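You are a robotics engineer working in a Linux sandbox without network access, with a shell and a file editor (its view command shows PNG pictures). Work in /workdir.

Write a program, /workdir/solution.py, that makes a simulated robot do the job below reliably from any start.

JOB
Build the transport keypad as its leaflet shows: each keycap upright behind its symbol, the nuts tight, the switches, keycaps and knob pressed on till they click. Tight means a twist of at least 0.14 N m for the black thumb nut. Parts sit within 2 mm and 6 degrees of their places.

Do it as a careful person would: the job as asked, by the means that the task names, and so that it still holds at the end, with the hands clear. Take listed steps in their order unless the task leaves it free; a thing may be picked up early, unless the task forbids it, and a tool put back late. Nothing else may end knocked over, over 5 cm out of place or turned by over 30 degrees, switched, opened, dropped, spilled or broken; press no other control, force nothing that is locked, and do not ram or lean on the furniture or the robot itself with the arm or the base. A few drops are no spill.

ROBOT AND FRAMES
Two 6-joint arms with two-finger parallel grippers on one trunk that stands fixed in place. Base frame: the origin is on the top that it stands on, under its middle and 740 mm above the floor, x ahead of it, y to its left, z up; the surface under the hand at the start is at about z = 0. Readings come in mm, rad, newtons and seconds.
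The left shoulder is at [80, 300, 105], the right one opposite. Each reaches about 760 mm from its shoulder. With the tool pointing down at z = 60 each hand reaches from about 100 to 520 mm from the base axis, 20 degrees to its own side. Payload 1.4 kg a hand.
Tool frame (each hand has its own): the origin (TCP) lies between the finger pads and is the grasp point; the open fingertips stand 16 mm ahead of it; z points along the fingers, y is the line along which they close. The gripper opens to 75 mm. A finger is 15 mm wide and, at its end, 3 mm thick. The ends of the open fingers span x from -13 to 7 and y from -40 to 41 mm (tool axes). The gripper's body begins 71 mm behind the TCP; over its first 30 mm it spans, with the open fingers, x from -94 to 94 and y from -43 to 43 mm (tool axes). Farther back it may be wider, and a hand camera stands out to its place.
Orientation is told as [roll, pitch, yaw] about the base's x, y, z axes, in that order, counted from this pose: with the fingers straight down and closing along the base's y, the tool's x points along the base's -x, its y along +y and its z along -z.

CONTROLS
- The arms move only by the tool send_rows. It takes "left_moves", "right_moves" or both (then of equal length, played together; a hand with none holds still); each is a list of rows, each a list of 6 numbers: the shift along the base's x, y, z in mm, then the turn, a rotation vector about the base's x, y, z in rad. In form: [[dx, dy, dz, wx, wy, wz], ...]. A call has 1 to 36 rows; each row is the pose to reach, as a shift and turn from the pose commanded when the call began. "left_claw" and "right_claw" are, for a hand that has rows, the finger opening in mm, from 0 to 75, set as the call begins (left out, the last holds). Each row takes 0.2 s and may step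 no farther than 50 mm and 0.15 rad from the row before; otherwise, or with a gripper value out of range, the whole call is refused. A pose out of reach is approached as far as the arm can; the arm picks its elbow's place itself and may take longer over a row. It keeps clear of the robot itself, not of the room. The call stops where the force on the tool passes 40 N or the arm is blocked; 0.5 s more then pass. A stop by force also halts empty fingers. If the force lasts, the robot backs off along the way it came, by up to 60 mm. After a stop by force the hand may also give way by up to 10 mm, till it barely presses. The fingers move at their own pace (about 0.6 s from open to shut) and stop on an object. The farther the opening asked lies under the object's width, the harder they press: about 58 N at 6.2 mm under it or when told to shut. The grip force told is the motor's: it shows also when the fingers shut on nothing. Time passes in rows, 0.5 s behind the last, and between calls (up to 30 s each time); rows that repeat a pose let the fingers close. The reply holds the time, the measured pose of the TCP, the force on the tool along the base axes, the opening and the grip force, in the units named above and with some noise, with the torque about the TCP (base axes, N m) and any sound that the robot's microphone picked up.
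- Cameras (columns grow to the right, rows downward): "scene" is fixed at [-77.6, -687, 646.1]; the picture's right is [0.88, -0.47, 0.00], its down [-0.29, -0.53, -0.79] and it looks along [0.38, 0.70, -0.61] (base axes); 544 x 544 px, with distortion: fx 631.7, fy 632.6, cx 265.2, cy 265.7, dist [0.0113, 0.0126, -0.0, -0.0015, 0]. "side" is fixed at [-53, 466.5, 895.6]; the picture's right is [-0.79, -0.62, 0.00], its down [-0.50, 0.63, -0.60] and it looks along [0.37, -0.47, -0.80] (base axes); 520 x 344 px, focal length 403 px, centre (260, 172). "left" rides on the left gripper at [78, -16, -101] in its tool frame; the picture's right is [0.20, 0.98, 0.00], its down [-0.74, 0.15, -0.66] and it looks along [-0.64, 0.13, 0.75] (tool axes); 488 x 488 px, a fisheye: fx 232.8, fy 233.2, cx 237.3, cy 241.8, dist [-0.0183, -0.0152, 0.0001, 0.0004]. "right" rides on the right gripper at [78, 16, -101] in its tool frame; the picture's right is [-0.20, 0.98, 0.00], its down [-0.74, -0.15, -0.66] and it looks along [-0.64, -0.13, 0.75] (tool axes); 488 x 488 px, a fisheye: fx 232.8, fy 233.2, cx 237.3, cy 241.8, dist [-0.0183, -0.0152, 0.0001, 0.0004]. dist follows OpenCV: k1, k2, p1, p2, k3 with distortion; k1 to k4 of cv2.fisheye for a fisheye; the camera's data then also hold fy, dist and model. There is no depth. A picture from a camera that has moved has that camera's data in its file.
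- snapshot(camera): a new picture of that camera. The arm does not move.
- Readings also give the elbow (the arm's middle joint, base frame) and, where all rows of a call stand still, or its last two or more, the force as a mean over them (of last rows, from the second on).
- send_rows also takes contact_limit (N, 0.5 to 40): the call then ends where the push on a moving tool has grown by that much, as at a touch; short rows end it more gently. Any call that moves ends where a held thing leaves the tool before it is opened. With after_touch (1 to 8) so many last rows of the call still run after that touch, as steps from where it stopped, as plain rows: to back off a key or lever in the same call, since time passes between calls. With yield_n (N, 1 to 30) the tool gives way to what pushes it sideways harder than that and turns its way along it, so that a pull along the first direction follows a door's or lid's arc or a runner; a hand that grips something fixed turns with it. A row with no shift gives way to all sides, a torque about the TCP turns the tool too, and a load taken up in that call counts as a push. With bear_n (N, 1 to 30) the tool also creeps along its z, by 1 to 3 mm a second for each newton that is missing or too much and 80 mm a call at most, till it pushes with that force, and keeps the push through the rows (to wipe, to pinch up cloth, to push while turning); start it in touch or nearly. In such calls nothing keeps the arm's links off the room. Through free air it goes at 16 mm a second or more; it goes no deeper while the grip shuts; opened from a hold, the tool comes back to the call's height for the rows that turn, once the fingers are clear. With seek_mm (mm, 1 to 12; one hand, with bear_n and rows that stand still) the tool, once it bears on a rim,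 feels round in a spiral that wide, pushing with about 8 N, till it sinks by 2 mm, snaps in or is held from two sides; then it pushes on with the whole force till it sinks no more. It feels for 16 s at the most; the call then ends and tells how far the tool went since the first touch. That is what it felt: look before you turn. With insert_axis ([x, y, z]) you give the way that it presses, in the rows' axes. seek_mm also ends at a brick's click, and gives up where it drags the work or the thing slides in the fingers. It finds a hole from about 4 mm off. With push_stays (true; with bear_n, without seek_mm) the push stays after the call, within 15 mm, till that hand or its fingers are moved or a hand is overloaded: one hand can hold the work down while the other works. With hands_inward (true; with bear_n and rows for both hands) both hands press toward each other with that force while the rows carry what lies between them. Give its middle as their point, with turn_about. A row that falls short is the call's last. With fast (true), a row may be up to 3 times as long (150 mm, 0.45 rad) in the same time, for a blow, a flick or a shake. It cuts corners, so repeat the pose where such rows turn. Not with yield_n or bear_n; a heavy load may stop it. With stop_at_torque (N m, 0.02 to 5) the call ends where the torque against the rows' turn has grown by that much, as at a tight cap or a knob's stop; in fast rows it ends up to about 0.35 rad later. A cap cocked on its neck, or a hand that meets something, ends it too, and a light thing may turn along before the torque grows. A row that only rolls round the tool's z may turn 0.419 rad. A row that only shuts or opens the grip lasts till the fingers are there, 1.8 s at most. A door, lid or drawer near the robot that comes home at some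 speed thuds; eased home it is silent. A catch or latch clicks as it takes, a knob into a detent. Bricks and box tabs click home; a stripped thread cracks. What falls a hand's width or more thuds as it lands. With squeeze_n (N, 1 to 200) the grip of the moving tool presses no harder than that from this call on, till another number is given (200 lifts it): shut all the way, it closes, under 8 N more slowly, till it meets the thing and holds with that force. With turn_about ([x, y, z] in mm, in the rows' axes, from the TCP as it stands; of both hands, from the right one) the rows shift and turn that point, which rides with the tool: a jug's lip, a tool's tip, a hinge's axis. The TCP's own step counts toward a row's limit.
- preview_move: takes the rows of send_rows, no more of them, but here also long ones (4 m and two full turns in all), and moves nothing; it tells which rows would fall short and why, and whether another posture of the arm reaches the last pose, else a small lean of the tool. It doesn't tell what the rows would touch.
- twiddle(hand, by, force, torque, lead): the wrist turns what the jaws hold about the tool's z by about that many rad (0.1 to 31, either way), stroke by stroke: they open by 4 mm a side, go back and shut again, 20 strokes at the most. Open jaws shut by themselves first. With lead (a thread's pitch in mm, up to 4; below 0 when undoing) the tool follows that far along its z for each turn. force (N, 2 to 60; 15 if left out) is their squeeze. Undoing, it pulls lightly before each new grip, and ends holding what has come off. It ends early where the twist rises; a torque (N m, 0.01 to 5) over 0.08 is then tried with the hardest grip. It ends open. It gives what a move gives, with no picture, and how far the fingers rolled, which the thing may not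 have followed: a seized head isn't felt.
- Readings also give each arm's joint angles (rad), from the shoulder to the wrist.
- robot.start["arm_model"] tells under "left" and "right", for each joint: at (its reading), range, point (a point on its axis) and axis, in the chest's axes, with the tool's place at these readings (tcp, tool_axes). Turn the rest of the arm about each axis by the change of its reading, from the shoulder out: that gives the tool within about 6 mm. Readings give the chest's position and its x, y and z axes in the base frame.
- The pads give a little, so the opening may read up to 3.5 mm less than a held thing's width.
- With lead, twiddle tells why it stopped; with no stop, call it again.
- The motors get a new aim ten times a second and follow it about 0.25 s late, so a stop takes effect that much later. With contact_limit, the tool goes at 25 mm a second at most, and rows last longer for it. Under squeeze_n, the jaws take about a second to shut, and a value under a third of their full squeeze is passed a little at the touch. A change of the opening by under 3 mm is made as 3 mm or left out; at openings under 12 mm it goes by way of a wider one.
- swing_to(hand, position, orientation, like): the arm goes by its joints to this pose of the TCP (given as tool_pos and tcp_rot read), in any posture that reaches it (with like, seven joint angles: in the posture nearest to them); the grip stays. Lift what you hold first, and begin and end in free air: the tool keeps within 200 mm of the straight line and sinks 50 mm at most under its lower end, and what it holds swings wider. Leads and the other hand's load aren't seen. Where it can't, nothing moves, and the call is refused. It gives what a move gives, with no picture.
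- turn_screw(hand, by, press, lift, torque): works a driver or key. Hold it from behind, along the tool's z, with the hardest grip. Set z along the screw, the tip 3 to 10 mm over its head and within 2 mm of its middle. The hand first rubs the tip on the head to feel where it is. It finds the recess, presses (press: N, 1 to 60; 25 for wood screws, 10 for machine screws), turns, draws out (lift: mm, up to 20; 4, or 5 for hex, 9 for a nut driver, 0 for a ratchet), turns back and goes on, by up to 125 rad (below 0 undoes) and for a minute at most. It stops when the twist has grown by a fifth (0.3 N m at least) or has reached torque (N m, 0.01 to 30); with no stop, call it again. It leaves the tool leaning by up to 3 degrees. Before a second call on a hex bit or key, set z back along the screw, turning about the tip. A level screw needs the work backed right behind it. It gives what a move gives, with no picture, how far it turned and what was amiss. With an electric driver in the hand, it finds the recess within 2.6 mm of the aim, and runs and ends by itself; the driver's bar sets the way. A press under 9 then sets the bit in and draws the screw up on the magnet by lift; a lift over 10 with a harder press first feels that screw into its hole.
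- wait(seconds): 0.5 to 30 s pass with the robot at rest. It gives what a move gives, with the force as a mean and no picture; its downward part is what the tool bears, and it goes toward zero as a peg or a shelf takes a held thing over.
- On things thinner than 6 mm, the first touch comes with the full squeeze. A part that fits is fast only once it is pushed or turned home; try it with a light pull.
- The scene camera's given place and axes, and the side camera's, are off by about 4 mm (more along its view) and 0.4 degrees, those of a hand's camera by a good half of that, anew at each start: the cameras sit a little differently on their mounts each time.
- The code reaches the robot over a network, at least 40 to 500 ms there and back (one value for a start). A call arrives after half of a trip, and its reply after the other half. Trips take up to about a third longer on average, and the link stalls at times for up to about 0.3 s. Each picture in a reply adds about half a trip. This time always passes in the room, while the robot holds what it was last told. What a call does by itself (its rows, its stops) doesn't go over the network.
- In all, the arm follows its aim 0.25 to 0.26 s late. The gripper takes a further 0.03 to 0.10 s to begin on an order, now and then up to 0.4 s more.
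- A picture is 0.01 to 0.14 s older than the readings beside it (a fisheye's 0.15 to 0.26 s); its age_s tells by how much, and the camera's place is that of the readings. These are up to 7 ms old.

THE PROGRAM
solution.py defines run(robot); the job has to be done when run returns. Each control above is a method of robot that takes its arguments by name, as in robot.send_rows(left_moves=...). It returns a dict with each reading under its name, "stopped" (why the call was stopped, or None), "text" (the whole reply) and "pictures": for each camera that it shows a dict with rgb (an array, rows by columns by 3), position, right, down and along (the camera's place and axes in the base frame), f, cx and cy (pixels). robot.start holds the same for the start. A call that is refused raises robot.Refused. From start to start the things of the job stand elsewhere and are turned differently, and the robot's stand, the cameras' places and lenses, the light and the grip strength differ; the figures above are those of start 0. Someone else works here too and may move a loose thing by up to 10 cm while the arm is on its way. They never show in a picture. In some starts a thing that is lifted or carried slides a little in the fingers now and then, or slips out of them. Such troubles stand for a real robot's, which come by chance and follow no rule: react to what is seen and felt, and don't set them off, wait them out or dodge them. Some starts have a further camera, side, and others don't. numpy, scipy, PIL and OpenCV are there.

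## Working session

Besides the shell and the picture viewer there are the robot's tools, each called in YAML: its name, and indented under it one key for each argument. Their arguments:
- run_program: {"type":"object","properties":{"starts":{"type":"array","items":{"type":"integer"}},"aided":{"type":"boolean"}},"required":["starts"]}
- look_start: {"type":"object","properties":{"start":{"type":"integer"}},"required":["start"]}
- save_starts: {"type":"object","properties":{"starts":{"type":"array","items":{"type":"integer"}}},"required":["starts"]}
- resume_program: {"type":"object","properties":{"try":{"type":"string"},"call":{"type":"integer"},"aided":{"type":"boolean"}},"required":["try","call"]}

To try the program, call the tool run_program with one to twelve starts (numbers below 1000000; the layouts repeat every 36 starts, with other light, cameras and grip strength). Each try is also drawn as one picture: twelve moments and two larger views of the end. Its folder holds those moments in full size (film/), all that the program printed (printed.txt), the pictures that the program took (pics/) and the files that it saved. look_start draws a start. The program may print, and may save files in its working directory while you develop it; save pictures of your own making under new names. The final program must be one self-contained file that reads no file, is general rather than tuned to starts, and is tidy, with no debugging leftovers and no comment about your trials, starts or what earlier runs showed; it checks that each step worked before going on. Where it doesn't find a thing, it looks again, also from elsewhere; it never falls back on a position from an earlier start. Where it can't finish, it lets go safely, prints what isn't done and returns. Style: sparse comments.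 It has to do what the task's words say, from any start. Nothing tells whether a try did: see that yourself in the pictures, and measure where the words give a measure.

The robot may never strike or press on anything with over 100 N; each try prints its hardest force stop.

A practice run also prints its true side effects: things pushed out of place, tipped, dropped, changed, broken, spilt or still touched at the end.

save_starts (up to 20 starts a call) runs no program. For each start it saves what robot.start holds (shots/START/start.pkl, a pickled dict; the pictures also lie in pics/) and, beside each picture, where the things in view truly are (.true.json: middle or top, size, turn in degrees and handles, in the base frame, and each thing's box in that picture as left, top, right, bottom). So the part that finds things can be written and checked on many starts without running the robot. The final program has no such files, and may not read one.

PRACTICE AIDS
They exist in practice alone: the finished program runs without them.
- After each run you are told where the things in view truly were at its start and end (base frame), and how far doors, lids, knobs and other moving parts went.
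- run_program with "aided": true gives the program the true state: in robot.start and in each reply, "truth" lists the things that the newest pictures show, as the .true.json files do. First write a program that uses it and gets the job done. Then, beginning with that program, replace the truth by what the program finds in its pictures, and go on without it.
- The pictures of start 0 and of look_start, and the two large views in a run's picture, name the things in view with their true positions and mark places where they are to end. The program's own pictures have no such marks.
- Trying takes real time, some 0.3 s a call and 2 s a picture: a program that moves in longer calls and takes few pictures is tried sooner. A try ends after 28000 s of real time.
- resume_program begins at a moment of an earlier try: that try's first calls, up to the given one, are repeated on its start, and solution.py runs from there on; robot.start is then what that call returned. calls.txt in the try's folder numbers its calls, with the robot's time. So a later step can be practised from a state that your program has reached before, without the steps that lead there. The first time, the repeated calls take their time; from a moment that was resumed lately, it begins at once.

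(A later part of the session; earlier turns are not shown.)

```bash
cd /workdir && ls && wc -l src/*.py && ls runs | tail -20 && cat st.sh && ./st.sh 023
```

```text
__pycache__
ba.py
build.py
cam0.py
dev.py
dev_drop.py
dev_full.py
endv.py
ev.py
fake.py
ins.py
k0.py
kin.py
lay0.py
ld.py
lib.py
mont.py
o1.txt
o2.txt
pics
rig.py
rp.py
runs
shots
show.py
solution.py
src
st.sh
start0
sub.py
t1.py
t10.py
t11.py
t12.py
t13.py
t14.py
t15.py
t16.pkl
t16.py
t17.py
t18.py
t19.py
t2.py
t20.py
t21.py
t22.py
t23.py
t24.py
t25.py
t26.py
t27.py
t28.py
t29.py
t3.pkl
t3.py
t30.py
t31.py
t32.py
t33.py
t34.py
t35.py
t36.py
t37.py
t38.py
t39.py
t4.py
t40.py
t41.py
t5.py
t6.py
t7.py
t8.py
t9.py
test_a.py
test_b.py
test_c.py
v
viz.py
zk.py
  104 src/a_geo.py
    4 src/a_zdev.py
   41 src/b_kin.py
  243 src/c_cam.py
   95 src/d_parts.py
  165 src/e_map.py
  166 src/f_arm.py
  206 src/g_see.py
  297 src/h_plan.py
  375 src/i_job.py
 1696 total
018_start285
019_start259
020_start259
021_start288
021_start289
021_start290
021_start292
021_start293
021_start296
021_start297
021_start298
021_start299
021_start301
021_start302
021_start314
022_start289
022_start297
023_start289
023_start297
023_start301
#!/bin/bash
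# st.sh RUN : setbacks per start
for d in runs/$1_start*; do echo ${d#*start} $(grep -h '!!\|STUCK\|CRASH' $d/out.txt | sed 's/; trying again//; s/ t[0-9]*\] !! the//; s/\[//' | cut -c1-60 | tr '\n' ';' | cut -c1-${2:-330}); done
289 203 way was blocked;205 way was blocked;
297 127 way was blocked;137 yellow slipped out;309 way was blocked;
301 243 switch is not where it was;245 way was blocked;247 way was blocked;254 way was blocked;257 way was blocked;
```

```bash
cd /workdir && cat src/d_parts.py
```

```text
# ---------------------------------------------------------------- the parts

TABLE, WOOD, NAVY, GREEN = (130, 122, 115), (185, 142, 88), (40, 62, 95), (48, 78, 50)
BLACK, METAL = (32, 30, 28), (150, 147, 145)
BRASS, INK, CHALK, RED = (140, 95, 25), (55, 50, 42), (235, 218, 203), (180, 48, 40)
TIP = 16.
KEYS = [-87 + 23 * i for i in range(7)]
STUDS, ENCODER = (-115, 115), 83
BASE_TOP, BOSS_TOP, BOARD_TOP, PLATE_TOP, STUD_TOP = 13, 20.6, 22.3, 27.6, 40
BOARD, SPACER, PLATE, FLANGE, TRAY_TOP, RAIL_TOP = 1.6, 3.7, 1.6, 4.45, 8, 18


def arrow(back, tip, half=4.65):
    return np.array([(back, half), (back, -half), (tip, 0)])[::1 if tip > back else -1]


CAPS = {'grey': ((130, 124, 122), INK, [rect(1.8, 8.1, -3.55), arrow(4.35, -2.2, 4.1)]),
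        'blue': ((64, 92, 146), CHALK, [arrow(5.4, 0.3), arrow(0.15, -5.2)]),
        'green': ((74, 136, 74), CHALK, [arrow(-3.8, 5.3, 4.4)]),
        'white': ((219, 204, 188), INK, [rect(7.85, 7.85)]),
        'red': ((173, 56, 47), CHALK, [disc(9.15)]),
        'yellow': ((212, 164, 55), INK, [arrow(-5.4, -0.3), arrow(-0.15, 5.2)]),
        'purple': ((116, 66, 128), CHALK, [rect(3, 8.6, -2.45), rect(3, 8.6, 2.45)])}


def fingers(width, grow=0.):
    """The gripper in tool axes; grown, it only hides what lies behind it."""
    colour = HIDDEN if grow else (45, 40, 36)
    shape = [prism(HIDDEN, rect(110, 200, -41), -120, -66, weight=0)]
    for side in (1, -1):
        rings = []
        for x0, x1, y0, y1, z in ((-5.3, 6.6, -0.35, 2.35, 14.1), (-28.3, 6.7, 0.3, 6.9, -12.4), (-62, 7.2, 3, 24.6, -56.4)):
            o = rect(x1 - x0 + 2 * grow, y1 - y0 + 2 * grow, (x0 + x1) / 2, (y0 + y1 + width) / 2)
            rings.append((o if side > 0 else (o * (1, -1))[::-1], z + grow))
        shape += [Solid(colour, rings[1], rings[0]), Solid(colour, rings[2], rings[1])]
    return shape


def base_shape():
    wide, narrow = rect(260.5, 74, cut=1.6), rect(257.3, 70.8, cut=1.6)
    shape = [Solid(NAVY, (narrow, 3), (wide, 4.6), (wide, 11.4), (narrow, BASE_TOP))]
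    shape += [prism(BLACK, rect(8, 36, x), BASE_TOP, 20) for x in (-60, 0, 60)]
    for x in STUDS:
        shape += [prism(BRASS, disc(18, x), BASE_TOP, BOSS_TOP, side=(25, 22, 12), crease=True),
                  Solid(ANY, (disc(4.4, x, n=8), BOSS_TOP), (disc(4.4, x, n=8), 39), (disc(2.8, x, n=8), STUD_TOP), weight=0.3)]
    return shape + [decal(cap[0], rect(16, 8.6, x, -30.2), BASE_TOP) for x, cap in zip(KEYS, CAPS.values())]


def board_shape():
    shape = [prism(GREEN, rect(256, 50), -BOARD, 0)]
    shape += [prism(BRASS, disc(6.5, x, y, 8), 0, SPACER, side=(22, 24, 10), crease=True)
              for x in (-115, -52.5, 16.5, 115) for y in (-14, 14)]
    shape += [decal(ANY, disc(6, x, n=12), 0) for x in STUDS] + [decal((25, 35, 28), disc(3.2, x, n=8), 0) for x in KEYS]
    return shape + [prism((120, 115, 110), rect(12, 12, ENCODER), 0, 2.8, side=(20, 30, 20), crease=True),
                    prism(ANY, disc(6, ENCODER, n=8), 2.8, 17, weight=0.3)]


def plate_shape(below=(105, 80, 50)):
    holes = [rect(14, 14, x) for x in KEYS] + [disc(5.5, x, n=12) for x in STUDS] + [disc(8, ENCODER, n=12)]
    return [prism(METAL, rect(256, 50), -PLATE, 0)] + [decal(below, hole, 0) for hole in holes]


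def tray_shape(rails):
    shape = [prism(WOOD, rect(308, 268), 0, TRAY_TOP, side=(135, 102, 62))]
    return shape + [prism(WOOD, rect(146, 8, 74, y), TRAY_TOP, RAIL_TOP, crease=True, weight=0.3) for y in rails]


def nut_shape():
    return [prism(BLACK, disc(14.2), 0, 4.5), prism(BLACK, disc(20.6), 4.5, 12.1), decal((8, 8, 8), disc(5.2, n=8), 12.1)]


def switch_shape():
    housing, light = rect(13.8, 13.8), (205, 200, 188)
    return [Solid(BLACK, (rect(8.5, 8.5), 0), (housing, 5), weight=0), prism((60, 52, 42), rect(15.7, 15.7), 5, 6.15, weight=0.5),
            prism(light, housing, 6.15, 10.6, side=(160, 152, 140), crease=True),
            Solid(light, (housing, 10.6), (rect(11.6, 11.6), 11.7), side=light, crease=True),
            prism(RED, rect(6, 6), 11.7, 12.5), prism(RED, rect(3, 3), 12.5, 15.15, weight=0.3)]


def cap_shape(colour, ink, symbol):
    return [Solid(colour, (rect(17.6, 17.6, cut=0.5), 0), (rect(14.75, 14.75, cut=0.5), 10), crease=True)] + [decal(ink, o, 10.4) for o in symbol]


def knob_shape():
    return [prism(ANY, disc(30, n=24), 0, 15.7, weight=0.3), decal(ANY, disc(30.8, n=24), 15.8)]


def shaded(shape):
    """A shape as it looks between the fingers, where its top is the darkest face."""
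    shape = [copy.copy(s) for s in shape]
    for s in shape:
        s.colours = s.colour * np.where(s.N[:, 2:] > 0.9, 0.6, 1)
    return shape
```

```bash
cd /workdir && cat src/g_see.py
```

```text
# ---------------------------------------------------------------- measuring

LARGE = {'base': (BASE_TOP, LYING), 'board': (18, (10, 10, 8, .2, .12, .1)), 'plate': (RAIL_TOP + PLATE, (10, 10, .3, .004, .004, .1))}
NEAR = 240


def tint(rgb):
    light = np.log(np.maximum(rgb, 0) + 10.)
    return light - light.mean(-1, keepdims=True)


def material(tints):
    return norm(tints[..., None, :] - tint(np.array([TABLE, WOOD, NAVY, GREEN]))).argmin(-1)


def colour_cast(pic):
    """How a camera tints the grey table top."""
    rgb = pic.rgb[20:240:3, 60:-60:3].reshape(-1, 3)
    tints, cast = tint(rgb[rgb.min(1) > 50]) - tint(TABLE), np.zeros(3)
    for radius in (0.2, 0.15, 0.1):
        cast = np.median(np.vstack([tints[norm(tints - cast) < radius], cast]), 0)
    return cast


def roughness(thing, Z):
    """What no picture tells better: in a small thing, an error of size passes for distance."""
    coarse = 0.4 / thing.size[0]
    ray = np.r_[inv(Z)[:3, 3] * coarse, 0, 0, 0]
    return covariance(np.maximum(FLOOR, np.repeat([0, coarse], 3))) + np.outer(ray, ray)


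class View:
    """One picture of a hand's camera, against which things are measured."""

    def __init__(self, arm, things, pic=None):
        self.arm, self.things, self.pic = arm, things, pic or arm.picture()

    @property
    def camera(self):
        return self.arm.pose @ self.arm.lens

    def scene(self, *without):
        to_camera = inv(self.camera)
        return [(fingers(self.arm.width, 1.2), inv(self.arm.lens))] + [
            (t.shape, to_camera @ t.pose) for t in self.things if t.known and t not in without]

    def accept(self, H, fit, floor):
        blunt = inv(np.eye(6) + fit.info @ covariance(floor))
        self.arm.belief.update(H, blunt @ fit.info, blunt @ fit.pull)

    def fit_fingers(self):
        Z, P = inv(self.arm.lens), self.arm.belief.P
        H = np.zeros((6, len(P)))
        H[:, self.arm.slot][:, 30:] = -carry(Z)
        fit = Fit(self.pic, fingers(self.arm.width), Z, H @ P @ H.T + covariance(FLOOR), ground=(150, 130, 100), reach=(8, 4, 2))
        if fit.score > 0.5:
            self.accept(H, fit, FLOOR)

    def fit(self, thing):
        Z = inv(self.camera) @ thing.pose
        H = thing.jacobian() - carry(Z) @ self.arm.camera_jacobian()
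        S = H @ self.arm.belief.P @ H.T
        doubt, others = np.sqrt(np.diag(S)) * np.repeat([1, thing.size[0] / 2], 3), self.scene(thing)
        S = S + roughness(thing, Z)
        shape = shaded(thing.shape) if thing is self.arm.held and not thing.large else thing.shape
        start = search(self.pic, shape, Z, np.clip(3 * doubt[:2].max(), 4, 16), others, TABLE)[1]
        tries = [(start, (3, 2, 2))]
        if thing.large and doubt.max() > 1.5:
            tries += [(T, (12, 8, 5, 3, 2)) for T in (start, Z)]
        fit = max((Fit(self.pic, shape, Z, S, others, TABLE, reach, T) for T, reach in tries), key=lambda f: f.count)
        step = untwist(inv(Z) @ fit.T)
        fit.surprise = step @ np.linalg.solve(S, step)
        return H, fit

    def see(self, thing, least=0.42):
        """Measure a thing where it is expected, or else as far off as it may have shifted."""
        belief, enough = thing.belief, 12
        kept = belief.P.copy()
        for scale in (0, 1, 15):
            thing.loosen(scale * thing.play)
            H, fit = self.fit(thing)
            if fit.score > least and fit.count > enough and fit.surprise < 25:
                self.accept(H, fit, roughness(thing, inv(self.camera) @ thing.pose))
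                return True
            if fit.surprise < 25:
                enough, least = max(enough, 1.3 * fit.count), max(least, 0.5)
        belief.P = kept
        return False

    def covers(self, thing):
        """Whether enough of a thing shows near by to judge it."""
        x, y = np.meshgrid(*[np.linspace(-0.4, 0.4, 5) * side for side in thing.size[:2]])
        P = apply(inv(self.camera) @ thing.pose, np.stack([x, y, 0 * x + 8 * (not thing.large)], -1).reshape(-1, 3))
        hidden = cast(self.scene(thing), unit(P))[0] < norm(P) - 15
        shows = self.pic.inside(self.pic.pixel(P), 10) & ~hidden & (norm(P) < NEAR + 110 * thing.large)
        return shows.mean() > (0.5 if thing.large else 0.9)

    def trial(self, thing, T, spread):
        """How a loose thing would fit if it lay near T; what is believed stays as it is."""
        belief = thing.belief
        kept = thing.T, belief.P.copy()
        thing.put(T, spread)
        fit = self.fit(thing)[1]
        thing.T, belief.P = kept
        return fit

    def rivals(self, thing, T):
        """Poses in which a large thing looks much as it does at T."""
        shifts = (0, 23, -23, 46, -46) if thing.kind in ('plate', 'board') else (0,)
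        return [T @ at(x, yaw=yaw) for x in shifts for yaw in (0, np.pi)[:1 + (thing.kind in LARGE)]]

    def confirm(self, part):
        """See a loose part, making sure of its kind and of which way round it lies; it is lost if it isn't there."""
        if part.large:
            poses, spread = self.rivals(part, part.T), LARGE[part.kind][1]
            merits = np.array([self.trial(part, T, np.array(spread) / 3).count for T in poses])
            merits[0] *= 1.02
        else:
            turns, spread = at(yaw=np.arange(max(4 // part.turns, 1)) * np.pi / 2), LYING
            fitted = self.camera @ self.trial(part, part.T, (2, 2, .5, .01, .01, .1)).T
            poses, merits = part.T @ turns, -np.array([self.unlike(part, T) for T in fitted @ turns])
            note('unlike', part.kind, -merits)
        if merits.argmax():
            part.put(poses[merits.argmax()], spread)
        if (part.large or merits.max() > -0.5) and self.see(part):
            return True
        part.lose()
        return False

    def overhead(self, z, grain, far):
        """The picture laid onto a level plane: places, colours, and colours and heights as expected."""
        C, steps = self.camera, np.arange(-far, far, grain)
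        P = np.stack(np.broadcast_arrays(C[0, 3] + steps, C[1, 3] + steps[:, None], z), -1)
        rays = unit(apply(inv(C), P))
        uv = self.pic.pixel(rays)
        depth, expected = np.full(P.shape[:2], np.inf), np.full(P.shape, -1.)
        k = self.pic.inside(uv) & (norm(P - C[:3, 3]) < np.hypot(far, C[2, 3]))
        depth[k], expected[k], _ = cast(self.scene(), rays[k], TABLE)
        height = np.maximum(C[2, 3] + (rays @ C[2, :3]) * depth, 0)
        return P, self.pic.sample(uv), expected, np.where(expected[..., 0] < 0, np.inf, height)

    def find_large(self, thing, z, spread, within=np.inf):
        """Look for a thing's rectangle where its colour shows unexplained."""
        P, rgb, expected, height = self.overhead(z, 4, 480)
        own = material(tint(thing.shape[0].colour))
        evidence = np.where(material(tint(rgb) - self.arm.cast) == own, material(tint(expected)) != own, -1.) * (height < z + 2)
        steps = np.arange(-10 - thing.size[0] // 6, 11 + thing.size[0] // 6) * 4
        best, covered = (0.4, None), any(t.parent is thing for t in self.things)
        for yaw in np.arange(-90, 90, 3) * DEG:
            edge = (abs(np.stack(np.meshgrid(steps, steps), -1) @ rz(yaw)[:2, :2]) - thing.size[:2] / 2).max(-1)
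            inner, outer = (edge < 0) & (edge > -12 if covered else True), (edge > 4) & (edge < 16)
            match = cv2.filter2D(evidence, -1, (inner / inner.sum() - outer / outer.sum()) / 2, borderType=cv2.BORDER_CONSTANT)
            if match.max() > best[0] and abs(yaw) < within:
                best = match.max(), at(*P.reshape(-1, 3)[match.argmax(), :2], z * (z > BASE_TOP), yaw)
        if best[1] is None:
            return
        thing.put(max(self.rivals(thing, best[1]), key=lambda T: self.trial(thing, T, spread).count), spread)
        if not self.see(thing, 0.55):
            thing.T = None

    def spots(self):
        """Places, best first, where something small shows that is not known."""
        P, rgb, _, height = self.overhead(16, 2, 220)
        light = np.log(rgb + 10.) - np.log(cv2.medianBlur(rgb.astype(np.uint8), 25) + 10.)
        odd = norm(light - 0.7 * light.mean(-1, keepdims=True)) * ~ndimage.binary_dilation(height > TRAY_TOP + 1, iterations=2)
        odd = ndimage.gaussian_filter(np.minimum(odd, 0.35), 2.5)
        peaks = (odd == ndimage.maximum_filter(odd, 11)) & (odd > 0.1) & (norm(P - self.camera[:3, 3]) < NEAR)
        return P[peaks][np.argsort(-odd[peaks])]

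    def unlike(self, thing, T, blur=0.):
        """How far the picture's colours lie from those of a small thing at T."""
        Z, steps = inv(self.camera) @ T, np.linspace(-7, 7, 19)
        rays = unit(apply(Z, np.stack(np.broadcast_arrays(steps, steps[:, None], min(thing.size[2], 15) - 1), -1)))
        _, colour, owner = cast([(thing.shape, Z), (fingers(self.arm.width, 1.2), inv(self.arm.lens))], rays.reshape(-1, 3))
        k = (owner == 0).reshape(rays.shape[:2])
        if k.mean() < 0.6:
            return np.inf
        soft = lambda rgb, sigma: ndimage.gaussian_filter(np.where(k[..., None], rgb, 0), (sigma, sigma, 0))[k] / \
            ndimage.gaussian_filter(k * 1., sigma)[k, None]
        seen, meant = self.pic.sample(self.pic.pixel(rays)), np.nan_to_num(colour, nan=125).reshape(rays.shape)
        light = np.log((soft(seen, blur) + 20).mean(1) / (soft(meant, np.hypot(norm(Z[:3, 3]) / 200, blur)) + 20).mean(1))
        hue = norm(tint(soft(seen, blur + 3)) - self.arm.cast - tint(soft(meant, blur + 3))).mean()
        return hue + 0.5 * light.std() + 0.2 * max(abs(light.mean()) - 0.3, 0)

    def find_small(self, parts, wanted, ground):
        """Try each kind of part on every unexplained spot."""
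        kinds = {part.kind: part for part in parts}.values()
        for x, y, _ in self.spots()[:14]:
            if all(part.T is not None for part in wanted):
                break
            T, guesses, others = at(x, y, ground(x, y)), [], self.scene()
            rough = [self.unlike(part, T, 6) for part in kinds]
            for part in (p for p, o in zip(kinds, rough) if o < min(min(rough) + 0.15, 0.5)):
                yaws = np.arange(0, np.pi / 2 - 0.01, np.pi / 8)[:1 if part.turns > 4 else 4]
                Z = max((search(self.pic, part.shape, Z, 6, others, TABLE) for Z in inv(self.camera) @ T @ at(yaw=yaws)), key=lambda m: m[0])[1]
                fit = Fit(self.pic, part.shape, Z, (3, 3, 1, .01, .01, .2), others, TABLE, (3, 2, 2))
                for pose in self.camera @ fit.T @ at(yaw=np.arange(max(4 // part.turns, 1)) * np.pi / 2):
                    guesses.append((0.3 * fit.score - self.unlike(part, pose), part.kind, at(*pose[:2, 3], T[2, 3], yaw_of(pose))))
            merit, kind, T = max(guesses, key=lambda g: g[0], default=(-1, None, None))
            missing = [part for part in wanted if part.kind == kind and part.T is None]
            note('spot', round(x), round(y), kind, merit)
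            if missing and merit > -0.2:
                missing[0].put(T, LYING)
                if not self.see(missing[0]):
                    missing[0].T = None
```

```bash
cd /workdir && cat src/a_geo.py src/a_zdev.py src/b_kin.py src/c_cam.py
```

```text
"""Builds the transport keypad: circuit board, switch plate, nuts, switches, keycaps, knob."""
import contextlib
import copy
import itertools
from functools import cached_property

import cv2
import numpy as np
from numpy.linalg import inv
from scipy import ndimage
from scipy.spatial.transform import Rotation

# ---------------------------------------------------------------- geometry

DOWN = np.diag([-1., 1., -1.])
DEG = np.pi / 180


def rx(a):
    c, s = np.cos(a), np.sin(a)
    return np.array([[1, 0, 0], [0, c, -s], [0, s, c]])


def ry(a):
    c, s = np.cos(a), np.sin(a)
    return np.array([[c, 0, s], [0, 1, 0], [-s, 0, c]])


def rz(a):
    c, s = np.cos(a), np.sin(a)
    return np.array([[c, -s, 0], [s, c, 0], [0, 0, 1]])


def se3(R, p):
    T = np.eye(4)
    T[:3, :3], T[:3, 3] = R, p
    return T


def at(x=0., y=0., z=0., yaw=0.):
    """An upright pose; arrays give a stack of them."""
    T = np.zeros(np.broadcast(x, y, z, yaw).shape + (4, 4)) + np.eye(4)
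    T[..., 0, 0] = T[..., 1, 1] = np.cos(yaw)
    T[..., 0, 1], T[..., 1, 0] = -np.sin(yaw), np.sin(yaw)
    T[..., 0, 3], T[..., 1, 3], T[..., 2, 3] = x, y, z
    return T


def down(x=0., y=0., z=0., yaw=0.):
    return at(x, y, z, yaw) @ se3(DOWN, (0, 0, 0))


def up(T, height):
    return at(z=height) @ T


def apply(T, P):
    P = np.asarray(P, float)
    return P @ np.swapaxes(T[..., :3, :3], -1, -2) + (T[..., None, :3, 3] if P.ndim > 1 else T[..., :3, 3])


def turn(w):
    return Rotation.from_rotvec(np.array(w, float)).as_matrix()


def rotvec(R):
    return Rotation.from_matrix(R).as_rotvec()


def twist(v):
    return se3(turn(v[3:6]), v[:3])


def untwist(T):
    return np.r_[T[:3, 3], rotvec(T[:3, :3])]


def yaw_of(T):
    return np.arctan2(T[..., 1, 0], T[..., 0, 0])


def tilt_of(T):
    return np.arccos(np.clip(abs(T[..., 2, 2]), 0, 1))


def wrap(a, period=2 * np.pi):
    return (a + period / 2) % period - period / 2


def norm(v):
    return np.linalg.norm(v, axis=-1)


def unit(v):
    return v / (norm(v)[..., None] + 1e-12)


def carry(T):
    """Takes a small motion given in the axes T is placed in to T's own axes."""
    R, A = T[:3, :3].T, np.zeros((6, 6))
    A[:3, :3] = A[3:, 3:] = R
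    A[:3, 3:] = R @ np.cross(np.eye(3), T[:3, 3]).T
    return A



def note(*words):
    pass

# ---------------------------------------------------------------- arm kinematics

FEET = {'left': np.array([60., 300., 105.]), 'right': np.array([60., -300., 105.])}
UPPER, FORE, CRANK = 264., np.hypot(245, 60), np.arctan2(60, 245)
WRIST = np.array([-44, 0, -166.25])
AXES = (2, 1, 1, 1, 0, 2)
LOW = np.array([-1.9, -1.45, 0.42, -1.48, -1.4, -1.98])
HIGH = np.array([1.9, 1.95, 3.0, 1.48, 1.4, 1.98])
STIFFNESS = np.array([80, 80, 80, 10, 10, 10]) * 1000.


def forward(foot, q):
    """The frames of the six joints and of the tool."""
    frames = [foot @ at(yaw=q[0])]
    for R, p in ((ry(q[1]), (20, 0, 0)), (ry(q[2] - np.pi / 2), (0, 0, UPPER)), (ry(q[3] - np.pi / 2), (245, 0, 60)),
                 (rx(q[4]), (0, 0, -74)), (rz(q[5]), (0, 0, 0)), (DOWN, WRIST)):
        frames.append(frames[-1] @ se3(R, p))
    return frames


def inverse(hand, T):
    """Joint angles for tool poses; one out of reach gives angles beyond the limits."""
    x, y, z = np.moveaxis(apply(T, WRIST) - FEET[hand], -1, 0)
    swing = np.arctan2(y, x)
    M = at(yaw=-swing)[..., :3, :3] @ T[..., :3, :3] @ DOWN
    pitch, lean, roll = np.arctan2(M[..., 0, 2], M[..., 2, 2]), np.arcsin(-M[..., 1, 2]), np.arctan2(M[..., 1, 0], M[..., 1, 1])
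    out, high = np.hypot(x, y) + 74 * np.sin(pitch) - 20, z + 74 * np.cos(pitch)
    span = np.hypot(out, high)
    bend = np.arccos(np.clip((UPPER ** 2 + FORE ** 2 - span ** 2) / (2 * UPPER * FORE), -1, 1))
    lift = np.arctan2(out, high) - np.arccos(np.clip((UPPER ** 2 + span ** 2 - FORE ** 2) / (2 * UPPER * span), -1, 1))
    elbow = np.pi - bend + CRANK
    return np.stack([swing, lift, elbow, pitch + np.pi - lift - elbow, lean, roll], -1)


def loaded(hand, T, force):
    """The pose to aim at so that the soft joints push straight down with force at T."""
    foot, q = at(*FEET[hand]), inverse(hand, T)
    moments = [np.cross((T - F)[:3, 3], (0, 0, -force)) @ F[:3, a] for F, a in zip(forward(foot, q), AXES)]
    return forward(foot, q + moments / STIFFNESS)[-1]

# ---------------------------------------------------------------- cameras and shapes

class Picture:
    def __init__(self, data):
        self.rgb = np.asarray(data['rgb'])[..., :3].astype(np.float32)
        self.f = np.array([data['f'], data.get('fy', data['f'])])
        self.c = np.array([data['cx'], data['cy']])
        self.model, self.k = data.get('model'), data.get('dist')
        u, _, vt = np.linalg.svd(np.array([data['right'], data['down'], data['along']]).T)
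        self.T = se3(u @ vt, data['position'])

    def pixel(self, P):
        P = np.asarray(P, float)
        if self.model == 'fisheye':
            r = np.hypot(P[..., 0], P[..., 1]) + 1e-9
            t = np.arctan2(r, P[..., 2])
            return P[..., :2] * (t * self.bulge(t) / r)[..., None] * self.f + self.c
        m = P[..., :2] / np.maximum(P[..., 2:], 1e-3)
        if self.model:
            k1, k2, p1, p2, k3 = self.k
            x, y = m[..., 0], m[..., 1]
            s = np.minimum(x * x + y * y, 2)
            g = 1 + s * (k1 + s * (k2 + s * k3))
            m = np.stack([x * g + 2 * p1 * x * y + p2 * (s + 2 * x * x),
                          y * g + p1 * (s + 2 * y * y) + 2 * p2 * x * y], -1)
        return m * self.f + self.c

    def bulge(self, t):
        s, k = np.minimum(t * t, 2.5), self.k
        return 1 + s * (k[0] + s * (k[1] + s * (k[2] + s * k[3])))

    def ray(self, uv):
        m = (np.asarray(uv, float) - self.c) / self.f
        if self.model != 'fisheye':
            v = np.concatenate([m, np.ones_like(m[..., :1])], -1)
            for _ in range(3):
                v[..., :2] += (uv - self.pixel(v)) / self.f
            return unit(v)
        t = d = norm(m) + 1e-9
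        for _ in range(6):
            t = d / self.bulge(t)
        return np.concatenate([m * (np.sin(t) / d)[..., None], np.cos(t)[..., None]], -1)

    def inside(self, uv, margin=3):
        h, w = self.rgb.shape[:2]
        ok = (uv > margin).all(-1) & (uv < np.array([w, h]) - 1 - margin).all(-1)
        if self.model == 'fisheye':
            ok &= norm(uv - self.c) < RIM - margin
        return ok

    @cached_property
    def gradient(self):
        soft = cv2.GaussianBlur(self.rgb, (0, 0), 0.7)
        level = cv2.GaussianBlur(self.rgb, (0, 0), 4) + 30
        return [cv2.Sobel(soft, -1, 1 - a, a, scale=1 / 8) / level for a in (0, 1)]

    def sample(self, uv, image=None):
        uv = np.ascontiguousarray(uv, np.float32)
        return cv2.remap(self.rgb if image is None else image, uv[..., 0], uv[..., 1], cv2.INTER_LINEAR)


RIM = 244
ANY = (np.nan,) * 3
HIDDEN = (-1., -1., -1.)


def rect(w, d, x=0., y=0., cut=0.):
    a, b = w / 2, d / 2
    if not cut:
        return np.array([(a, -b), (a, b), (-a, b), (-a, -b)]) + (x, y)
    return np.array([(a - cut, -b), (a, cut - b), (a, b - cut), (a - cut, b),
                     (cut - a, b), (-a, b - cut), (-a, cut - b), (cut - a, -b)]) + (x, y)


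def disc(d, x=0., y=0., n=16):
    a = np.arange(n) * 2 * np.pi / n
    return np.stack([np.cos(a), np.sin(a)], 1) * d / (1 + np.cos(np.pi / n)) + (x, y)


class Solid:
    """A convex body through stacked outlines [(outline, z), ...]."""

    def __init__(self, colour, *rings, side=None, crease=False, weight=1.):
        V = np.array([np.c_[o, np.broadcast_to(z, len(o))] for o, z in rings], float)
        m, n = V.shape[:2]
        nxt, i = np.roll(V, -1, 1), np.arange(n)
        N = unit(np.cross(nxt[:-1] + nxt[1:] - V[:-1] - V[1:], V[1:] + nxt[1:] - V[:-1] - nxt[:-1])).reshape(-1, 3)
        self.N = np.vstack([N, (0, 0, -1), (0, 0, 1)])
        self.d = (self.N @ V.reshape(-1, 3).T).max(1)
        band = [np.full(n, len(N))] + [k * n + i for k in range(m - 1)] + [np.full(n, len(N) + 1)]
        self.A = np.vstack([V.reshape(-1, 3), V[:-1].reshape(-1, 3)])
        self.B = np.vstack([nxt.reshape(-1, 3), V[1:].reshape(-1, 3)])
        self.F = np.vstack([np.c_[band[k], band[k + 1]] for k in range(m)]
                           + [np.c_[np.roll(b, 1), b] for b in band[1:-1]])
        self.crease = crease & (self.F[:, 1] == len(N) + 1)
        self.colour, self.weight = np.array(colour), weight
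        self.colours = self.lit()
        if side is not None:
            self.colours[:-1] = side
        self.centre = V.reshape(-1, 3).mean(0)
        self.radius = norm(V - self.centre).max() + 1e-3

    def lit(self):
        return self.colour * (0.5 + 0.5 * np.clip(self.N[:, 2:], 0, 1))

    def moved(self, T):
        s = copy.copy(self)
        s.A, s.B, s.centre, s.N = apply(T, s.A), apply(T, s.B), apply(T, s.centre), s.N @ T[:3, :3].T
        s.d, s.colours = s.d + s.N @ T[:3, 3], s.lit()
        return s


def prism(colour, outline, z0, z1, **kw):
    return Solid(colour, (outline, z0), (outline, z1), **kw)


def decal(colour, outline, z, **kw):
    return prism(colour, outline, z, z + 0.03, side=colour, **kw)


def cast(scene, rays, ground=ANY):
    """Distance, colour and scene index of what each camera ray meets first."""
    far = np.full(len(rays), np.inf)
    colour = np.tile(np.array(ground, float), (len(rays), 1))
    owner = np.full(len(rays), -1)
    for index, (shape, T) in enumerate(scene):
        eye, D = inv(T)[:3, 3], rays @ T[:3, :3]
        for s in shape:
            c = s.centre - eye
            k = np.nonzero(c @ c - np.maximum(D @ c, 0) ** 2 < s.radius ** 2)[0]
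            if not len(k):
                continue
            slope = D[k] @ s.N.T
            t = (s.d - s.N @ eye) / np.where(abs(slope) < 1e-9, 1e-9, slope)
            enter = np.where(slope <= -1e-9, t, -np.inf)
            face, t0 = enter.argmax(1), enter.max(1)
            hit = (t0 <= np.where(slope > -1e-9, t, np.inf).min(1)) & (t0 > 0) & (t0 < far[k])
            k = k[hit]
            far[k], colour[k], owner[k] = t0[hit], s.colours[face[hit]], index
    return far, colour, owner


def contour(pic, shape, T, others=(), ground=ANY, step=2.5):
    """Visible edge points of a shape: place, picture normal, expected colour step, weight."""
    eye = inv(T)[:3, 3]
    A, B, W, ids = [], [], [], []
    for n, s in enumerate(shape):
        front = (s.N @ eye > s.d)[s.F]
        k = np.nonzero((front[:, 0] != front[:, 1]) | (s.crease & front[:, 1]))[0] if s.weight else []
        A.append(s.A[k]), B.append(s.B[k]), W.append(np.full(len(k), s.weight)), ids.append(np.c_[[n] * len(k), k])
    A, B, W, ids = np.vstack(A), np.vstack(B), np.concatenate(W), np.vstack(ids)
    length = np.minimum(norm(pic.pixel(apply(T, A)) - pic.pixel(apply(T, B))), 500)
    count = np.where(length > 0.7, np.maximum(np.round(length / step), 1), 0).astype(int)
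    e = np.repeat(np.arange(len(A)), count)
    t = (np.arange(len(e)) - np.repeat(np.cumsum(count) - count, count) + 0.5) / count[e]
    P = A[e] + (B - A)[e] * t[:, None]
    Pc = apply(T, P)
    uv = pic.pixel(Pc)
    along = unit(pic.pixel(apply(T, P + 0.1 * unit(B - A)[e])) - uv)
    normal = along[:, ::-1] * (1, -1)
    k = np.nonzero(pic.inside(uv) & (Pc[:, 2] > 0))[0]
    rays = np.vstack([unit(Pc[k]), pic.ray(uv[k] + 0.8 * normal[k]), pic.ray(uv[k] - 0.8 * normal[k])])
    far, colour, _ = cast([(shape, T), *others], rays, ground)
    colour = colour.reshape(3, -1, 3)
    jump = np.log((colour[1] + 20) / (colour[2] + 20))
    seen = (far[:len(k)] > norm(Pc[k]) - 0.5) & ~(colour[1:, :, 0] < 0).any(0) & ~(norm(jump) < 0.15)
    jump = unit(jump - 0.5 * jump.mean(1, keepdims=True))
    k = k[seen]
    weight = (W * np.minimum(length / np.maximum(count, 1) / step, 1))[e]
    pic.ids = np.c_[ids[e], t][k]
    return P[k], normal[k], jump[seen], weight[k]


def find_edges(pic, uv, normal, jump, reach):
    """Offset along each normal to the best matching edge, and that edge's strength."""
    s = np.arange(-reach - 1.5, reach + 1.51, 0.5)
    line = uv[:, None] + normal[:, None] * s[:, None]
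    along = (normal[:, ::-1] * (1, -1))[:, None]
    profile = (pic.sample(line) + pic.sample(line + 0.8 * along) + pic.sample(line - 0.8 * along)) / 3
    profile /= profile.mean(1, keepdims=True) + 30
    g = profile[:, 4:] - profile[:, :-4] + 0.6 * (profile[:, 3:-1] - profile[:, 1:-3])
    s = s[2:-2]
    g = np.where(np.isnan(jump[:, :1]), norm(g), np.einsum('nsc,nc->ns', g, jump))
    peak = (g[:, 1:-1] >= g[:, :-2]) & (g[:, 1:-1] > g[:, 2:]) & pic.inside(line[:, 3:-3], 2)
    merit = np.where(peak, np.sqrt(np.clip(g[:, 1:-1], 0, 1)) * np.exp(-0.7 * (s[1:-1] / reach) ** 2), 0)
    j, i = merit.argmax(1) + 1, np.arange(len(uv))
    a, b, c = g[i, j - 1], g[i, j], g[i, j + 1]
    offset = s[j] + 0.25 * np.clip((a - c) / np.minimum(a - 2 * b + c, -1e-6), -1, 1)
    return offset, np.where(merit.max(1) > 0, b, 0)


def search(pic, shape, T, span, others=(), ground=ANY, grain=1.3):
    """Slides a shape by up to span in its own plane; gives the best match of its edges and the pose there."""
    P, normal, jump, w = contour(pic, shape, T, others, ground)
    if len(P) < 10:
        return 0., T
    k = slice(None, None, len(P) // 120 + 1)
    P, normal, jump, w = P[k], normal[k], jump[k], w[k]
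    uv = pic.pixel(apply(T, P))
    slope = np.stack([pic.pixel(apply(T, P + a)) - uv for a in np.eye(3)[:2]])
    steps = np.minimum(np.ceil(span * np.median(norm(slope), 1) / grain), 25).astype(int)
    grid = np.stack(np.meshgrid(*[np.linspace(-span, span, 2 * n + 1) for n in steps]), -1).reshape(-1, 2)
    U = uv + np.tensordot(grid, slope, 1)
    g = sum(pic.sample(U, pic.gradient[a]) * normal[:, a, None].astype(np.float32) for a in (0, 1))
    match, unknown = np.einsum('mnc,nc->mn', g, jump.astype(np.float32)), np.isnan(jump[:, 0])
    match[:, unknown] = 0.7 * norm(g[:, unknown])
    score = np.tanh(match / 0.05) @ w / w.sum() * (1 - 0.08 * (norm(grid) / span) ** 2)
    return score.max(), T @ at(*grid[score.argmax()])


class Fit:
    """Pose T of a shape in a camera's frame, pulled onto the picture's edges.

    slack is the prior spread of the pose about its first guess, in the shape's axes, as six sigmas or a covariance."""

    def __init__(self, pic, shape, T, slack, others=(), ground=ANY, reach=(6, 3, 2), start=None):
        prior = np.linalg.inv(covariance(slack))
        self.T, self.score, self.count = T if start is None else start, 0., 0.
        for r in reach:
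            P, normal, jump, w = contour(pic, shape, self.T, others, ground)
            if len(P) < 6:
                self.score = self.count = 0.
                return
            uv = pic.pixel(apply(self.T, P))
            offset, strength = find_edges(pic, uv, normal, jump, r)
            goal = (uv * normal).sum(1) + offset
            trust = w * np.clip((strength - 0.06) / 0.25, 0, 1)
            for scale in np.geomspace(r, max(r / 4, 0.5), 4):
                Pc = apply(self.T, P)
                uv = pic.pixel(Pc)
                miss = goal - (uv * normal).sum(1)
                G = np.stack([((pic.pixel(Pc + 0.01 * a) - uv) * normal).sum(1) / 0.01 for a in self.T[:3, :3].T], 1)
                J = np.c_[G, np.cross(P, G)]
                k = trust / (1 + (miss / scale) ** 2) ** 2 / 0.6 ** 2
                self.info = J.T @ (J * k[:, None])
                move = np.linalg.solve(self.info + prior, J.T @ (k * miss) - prior @ untwist(inv(T) @ self.T))
                self.T = self.T @ twist(move)
        self.pull = (self.info + prior) @ untwist(inv(T) @ self.T)
        self.count = (trust * np.exp(-0.5 * (miss / 0.8) ** 2)).sum()
        self.score = self.count / w.sum()
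        self.detail = P, normal, goal, trust, miss, pic.ids
```

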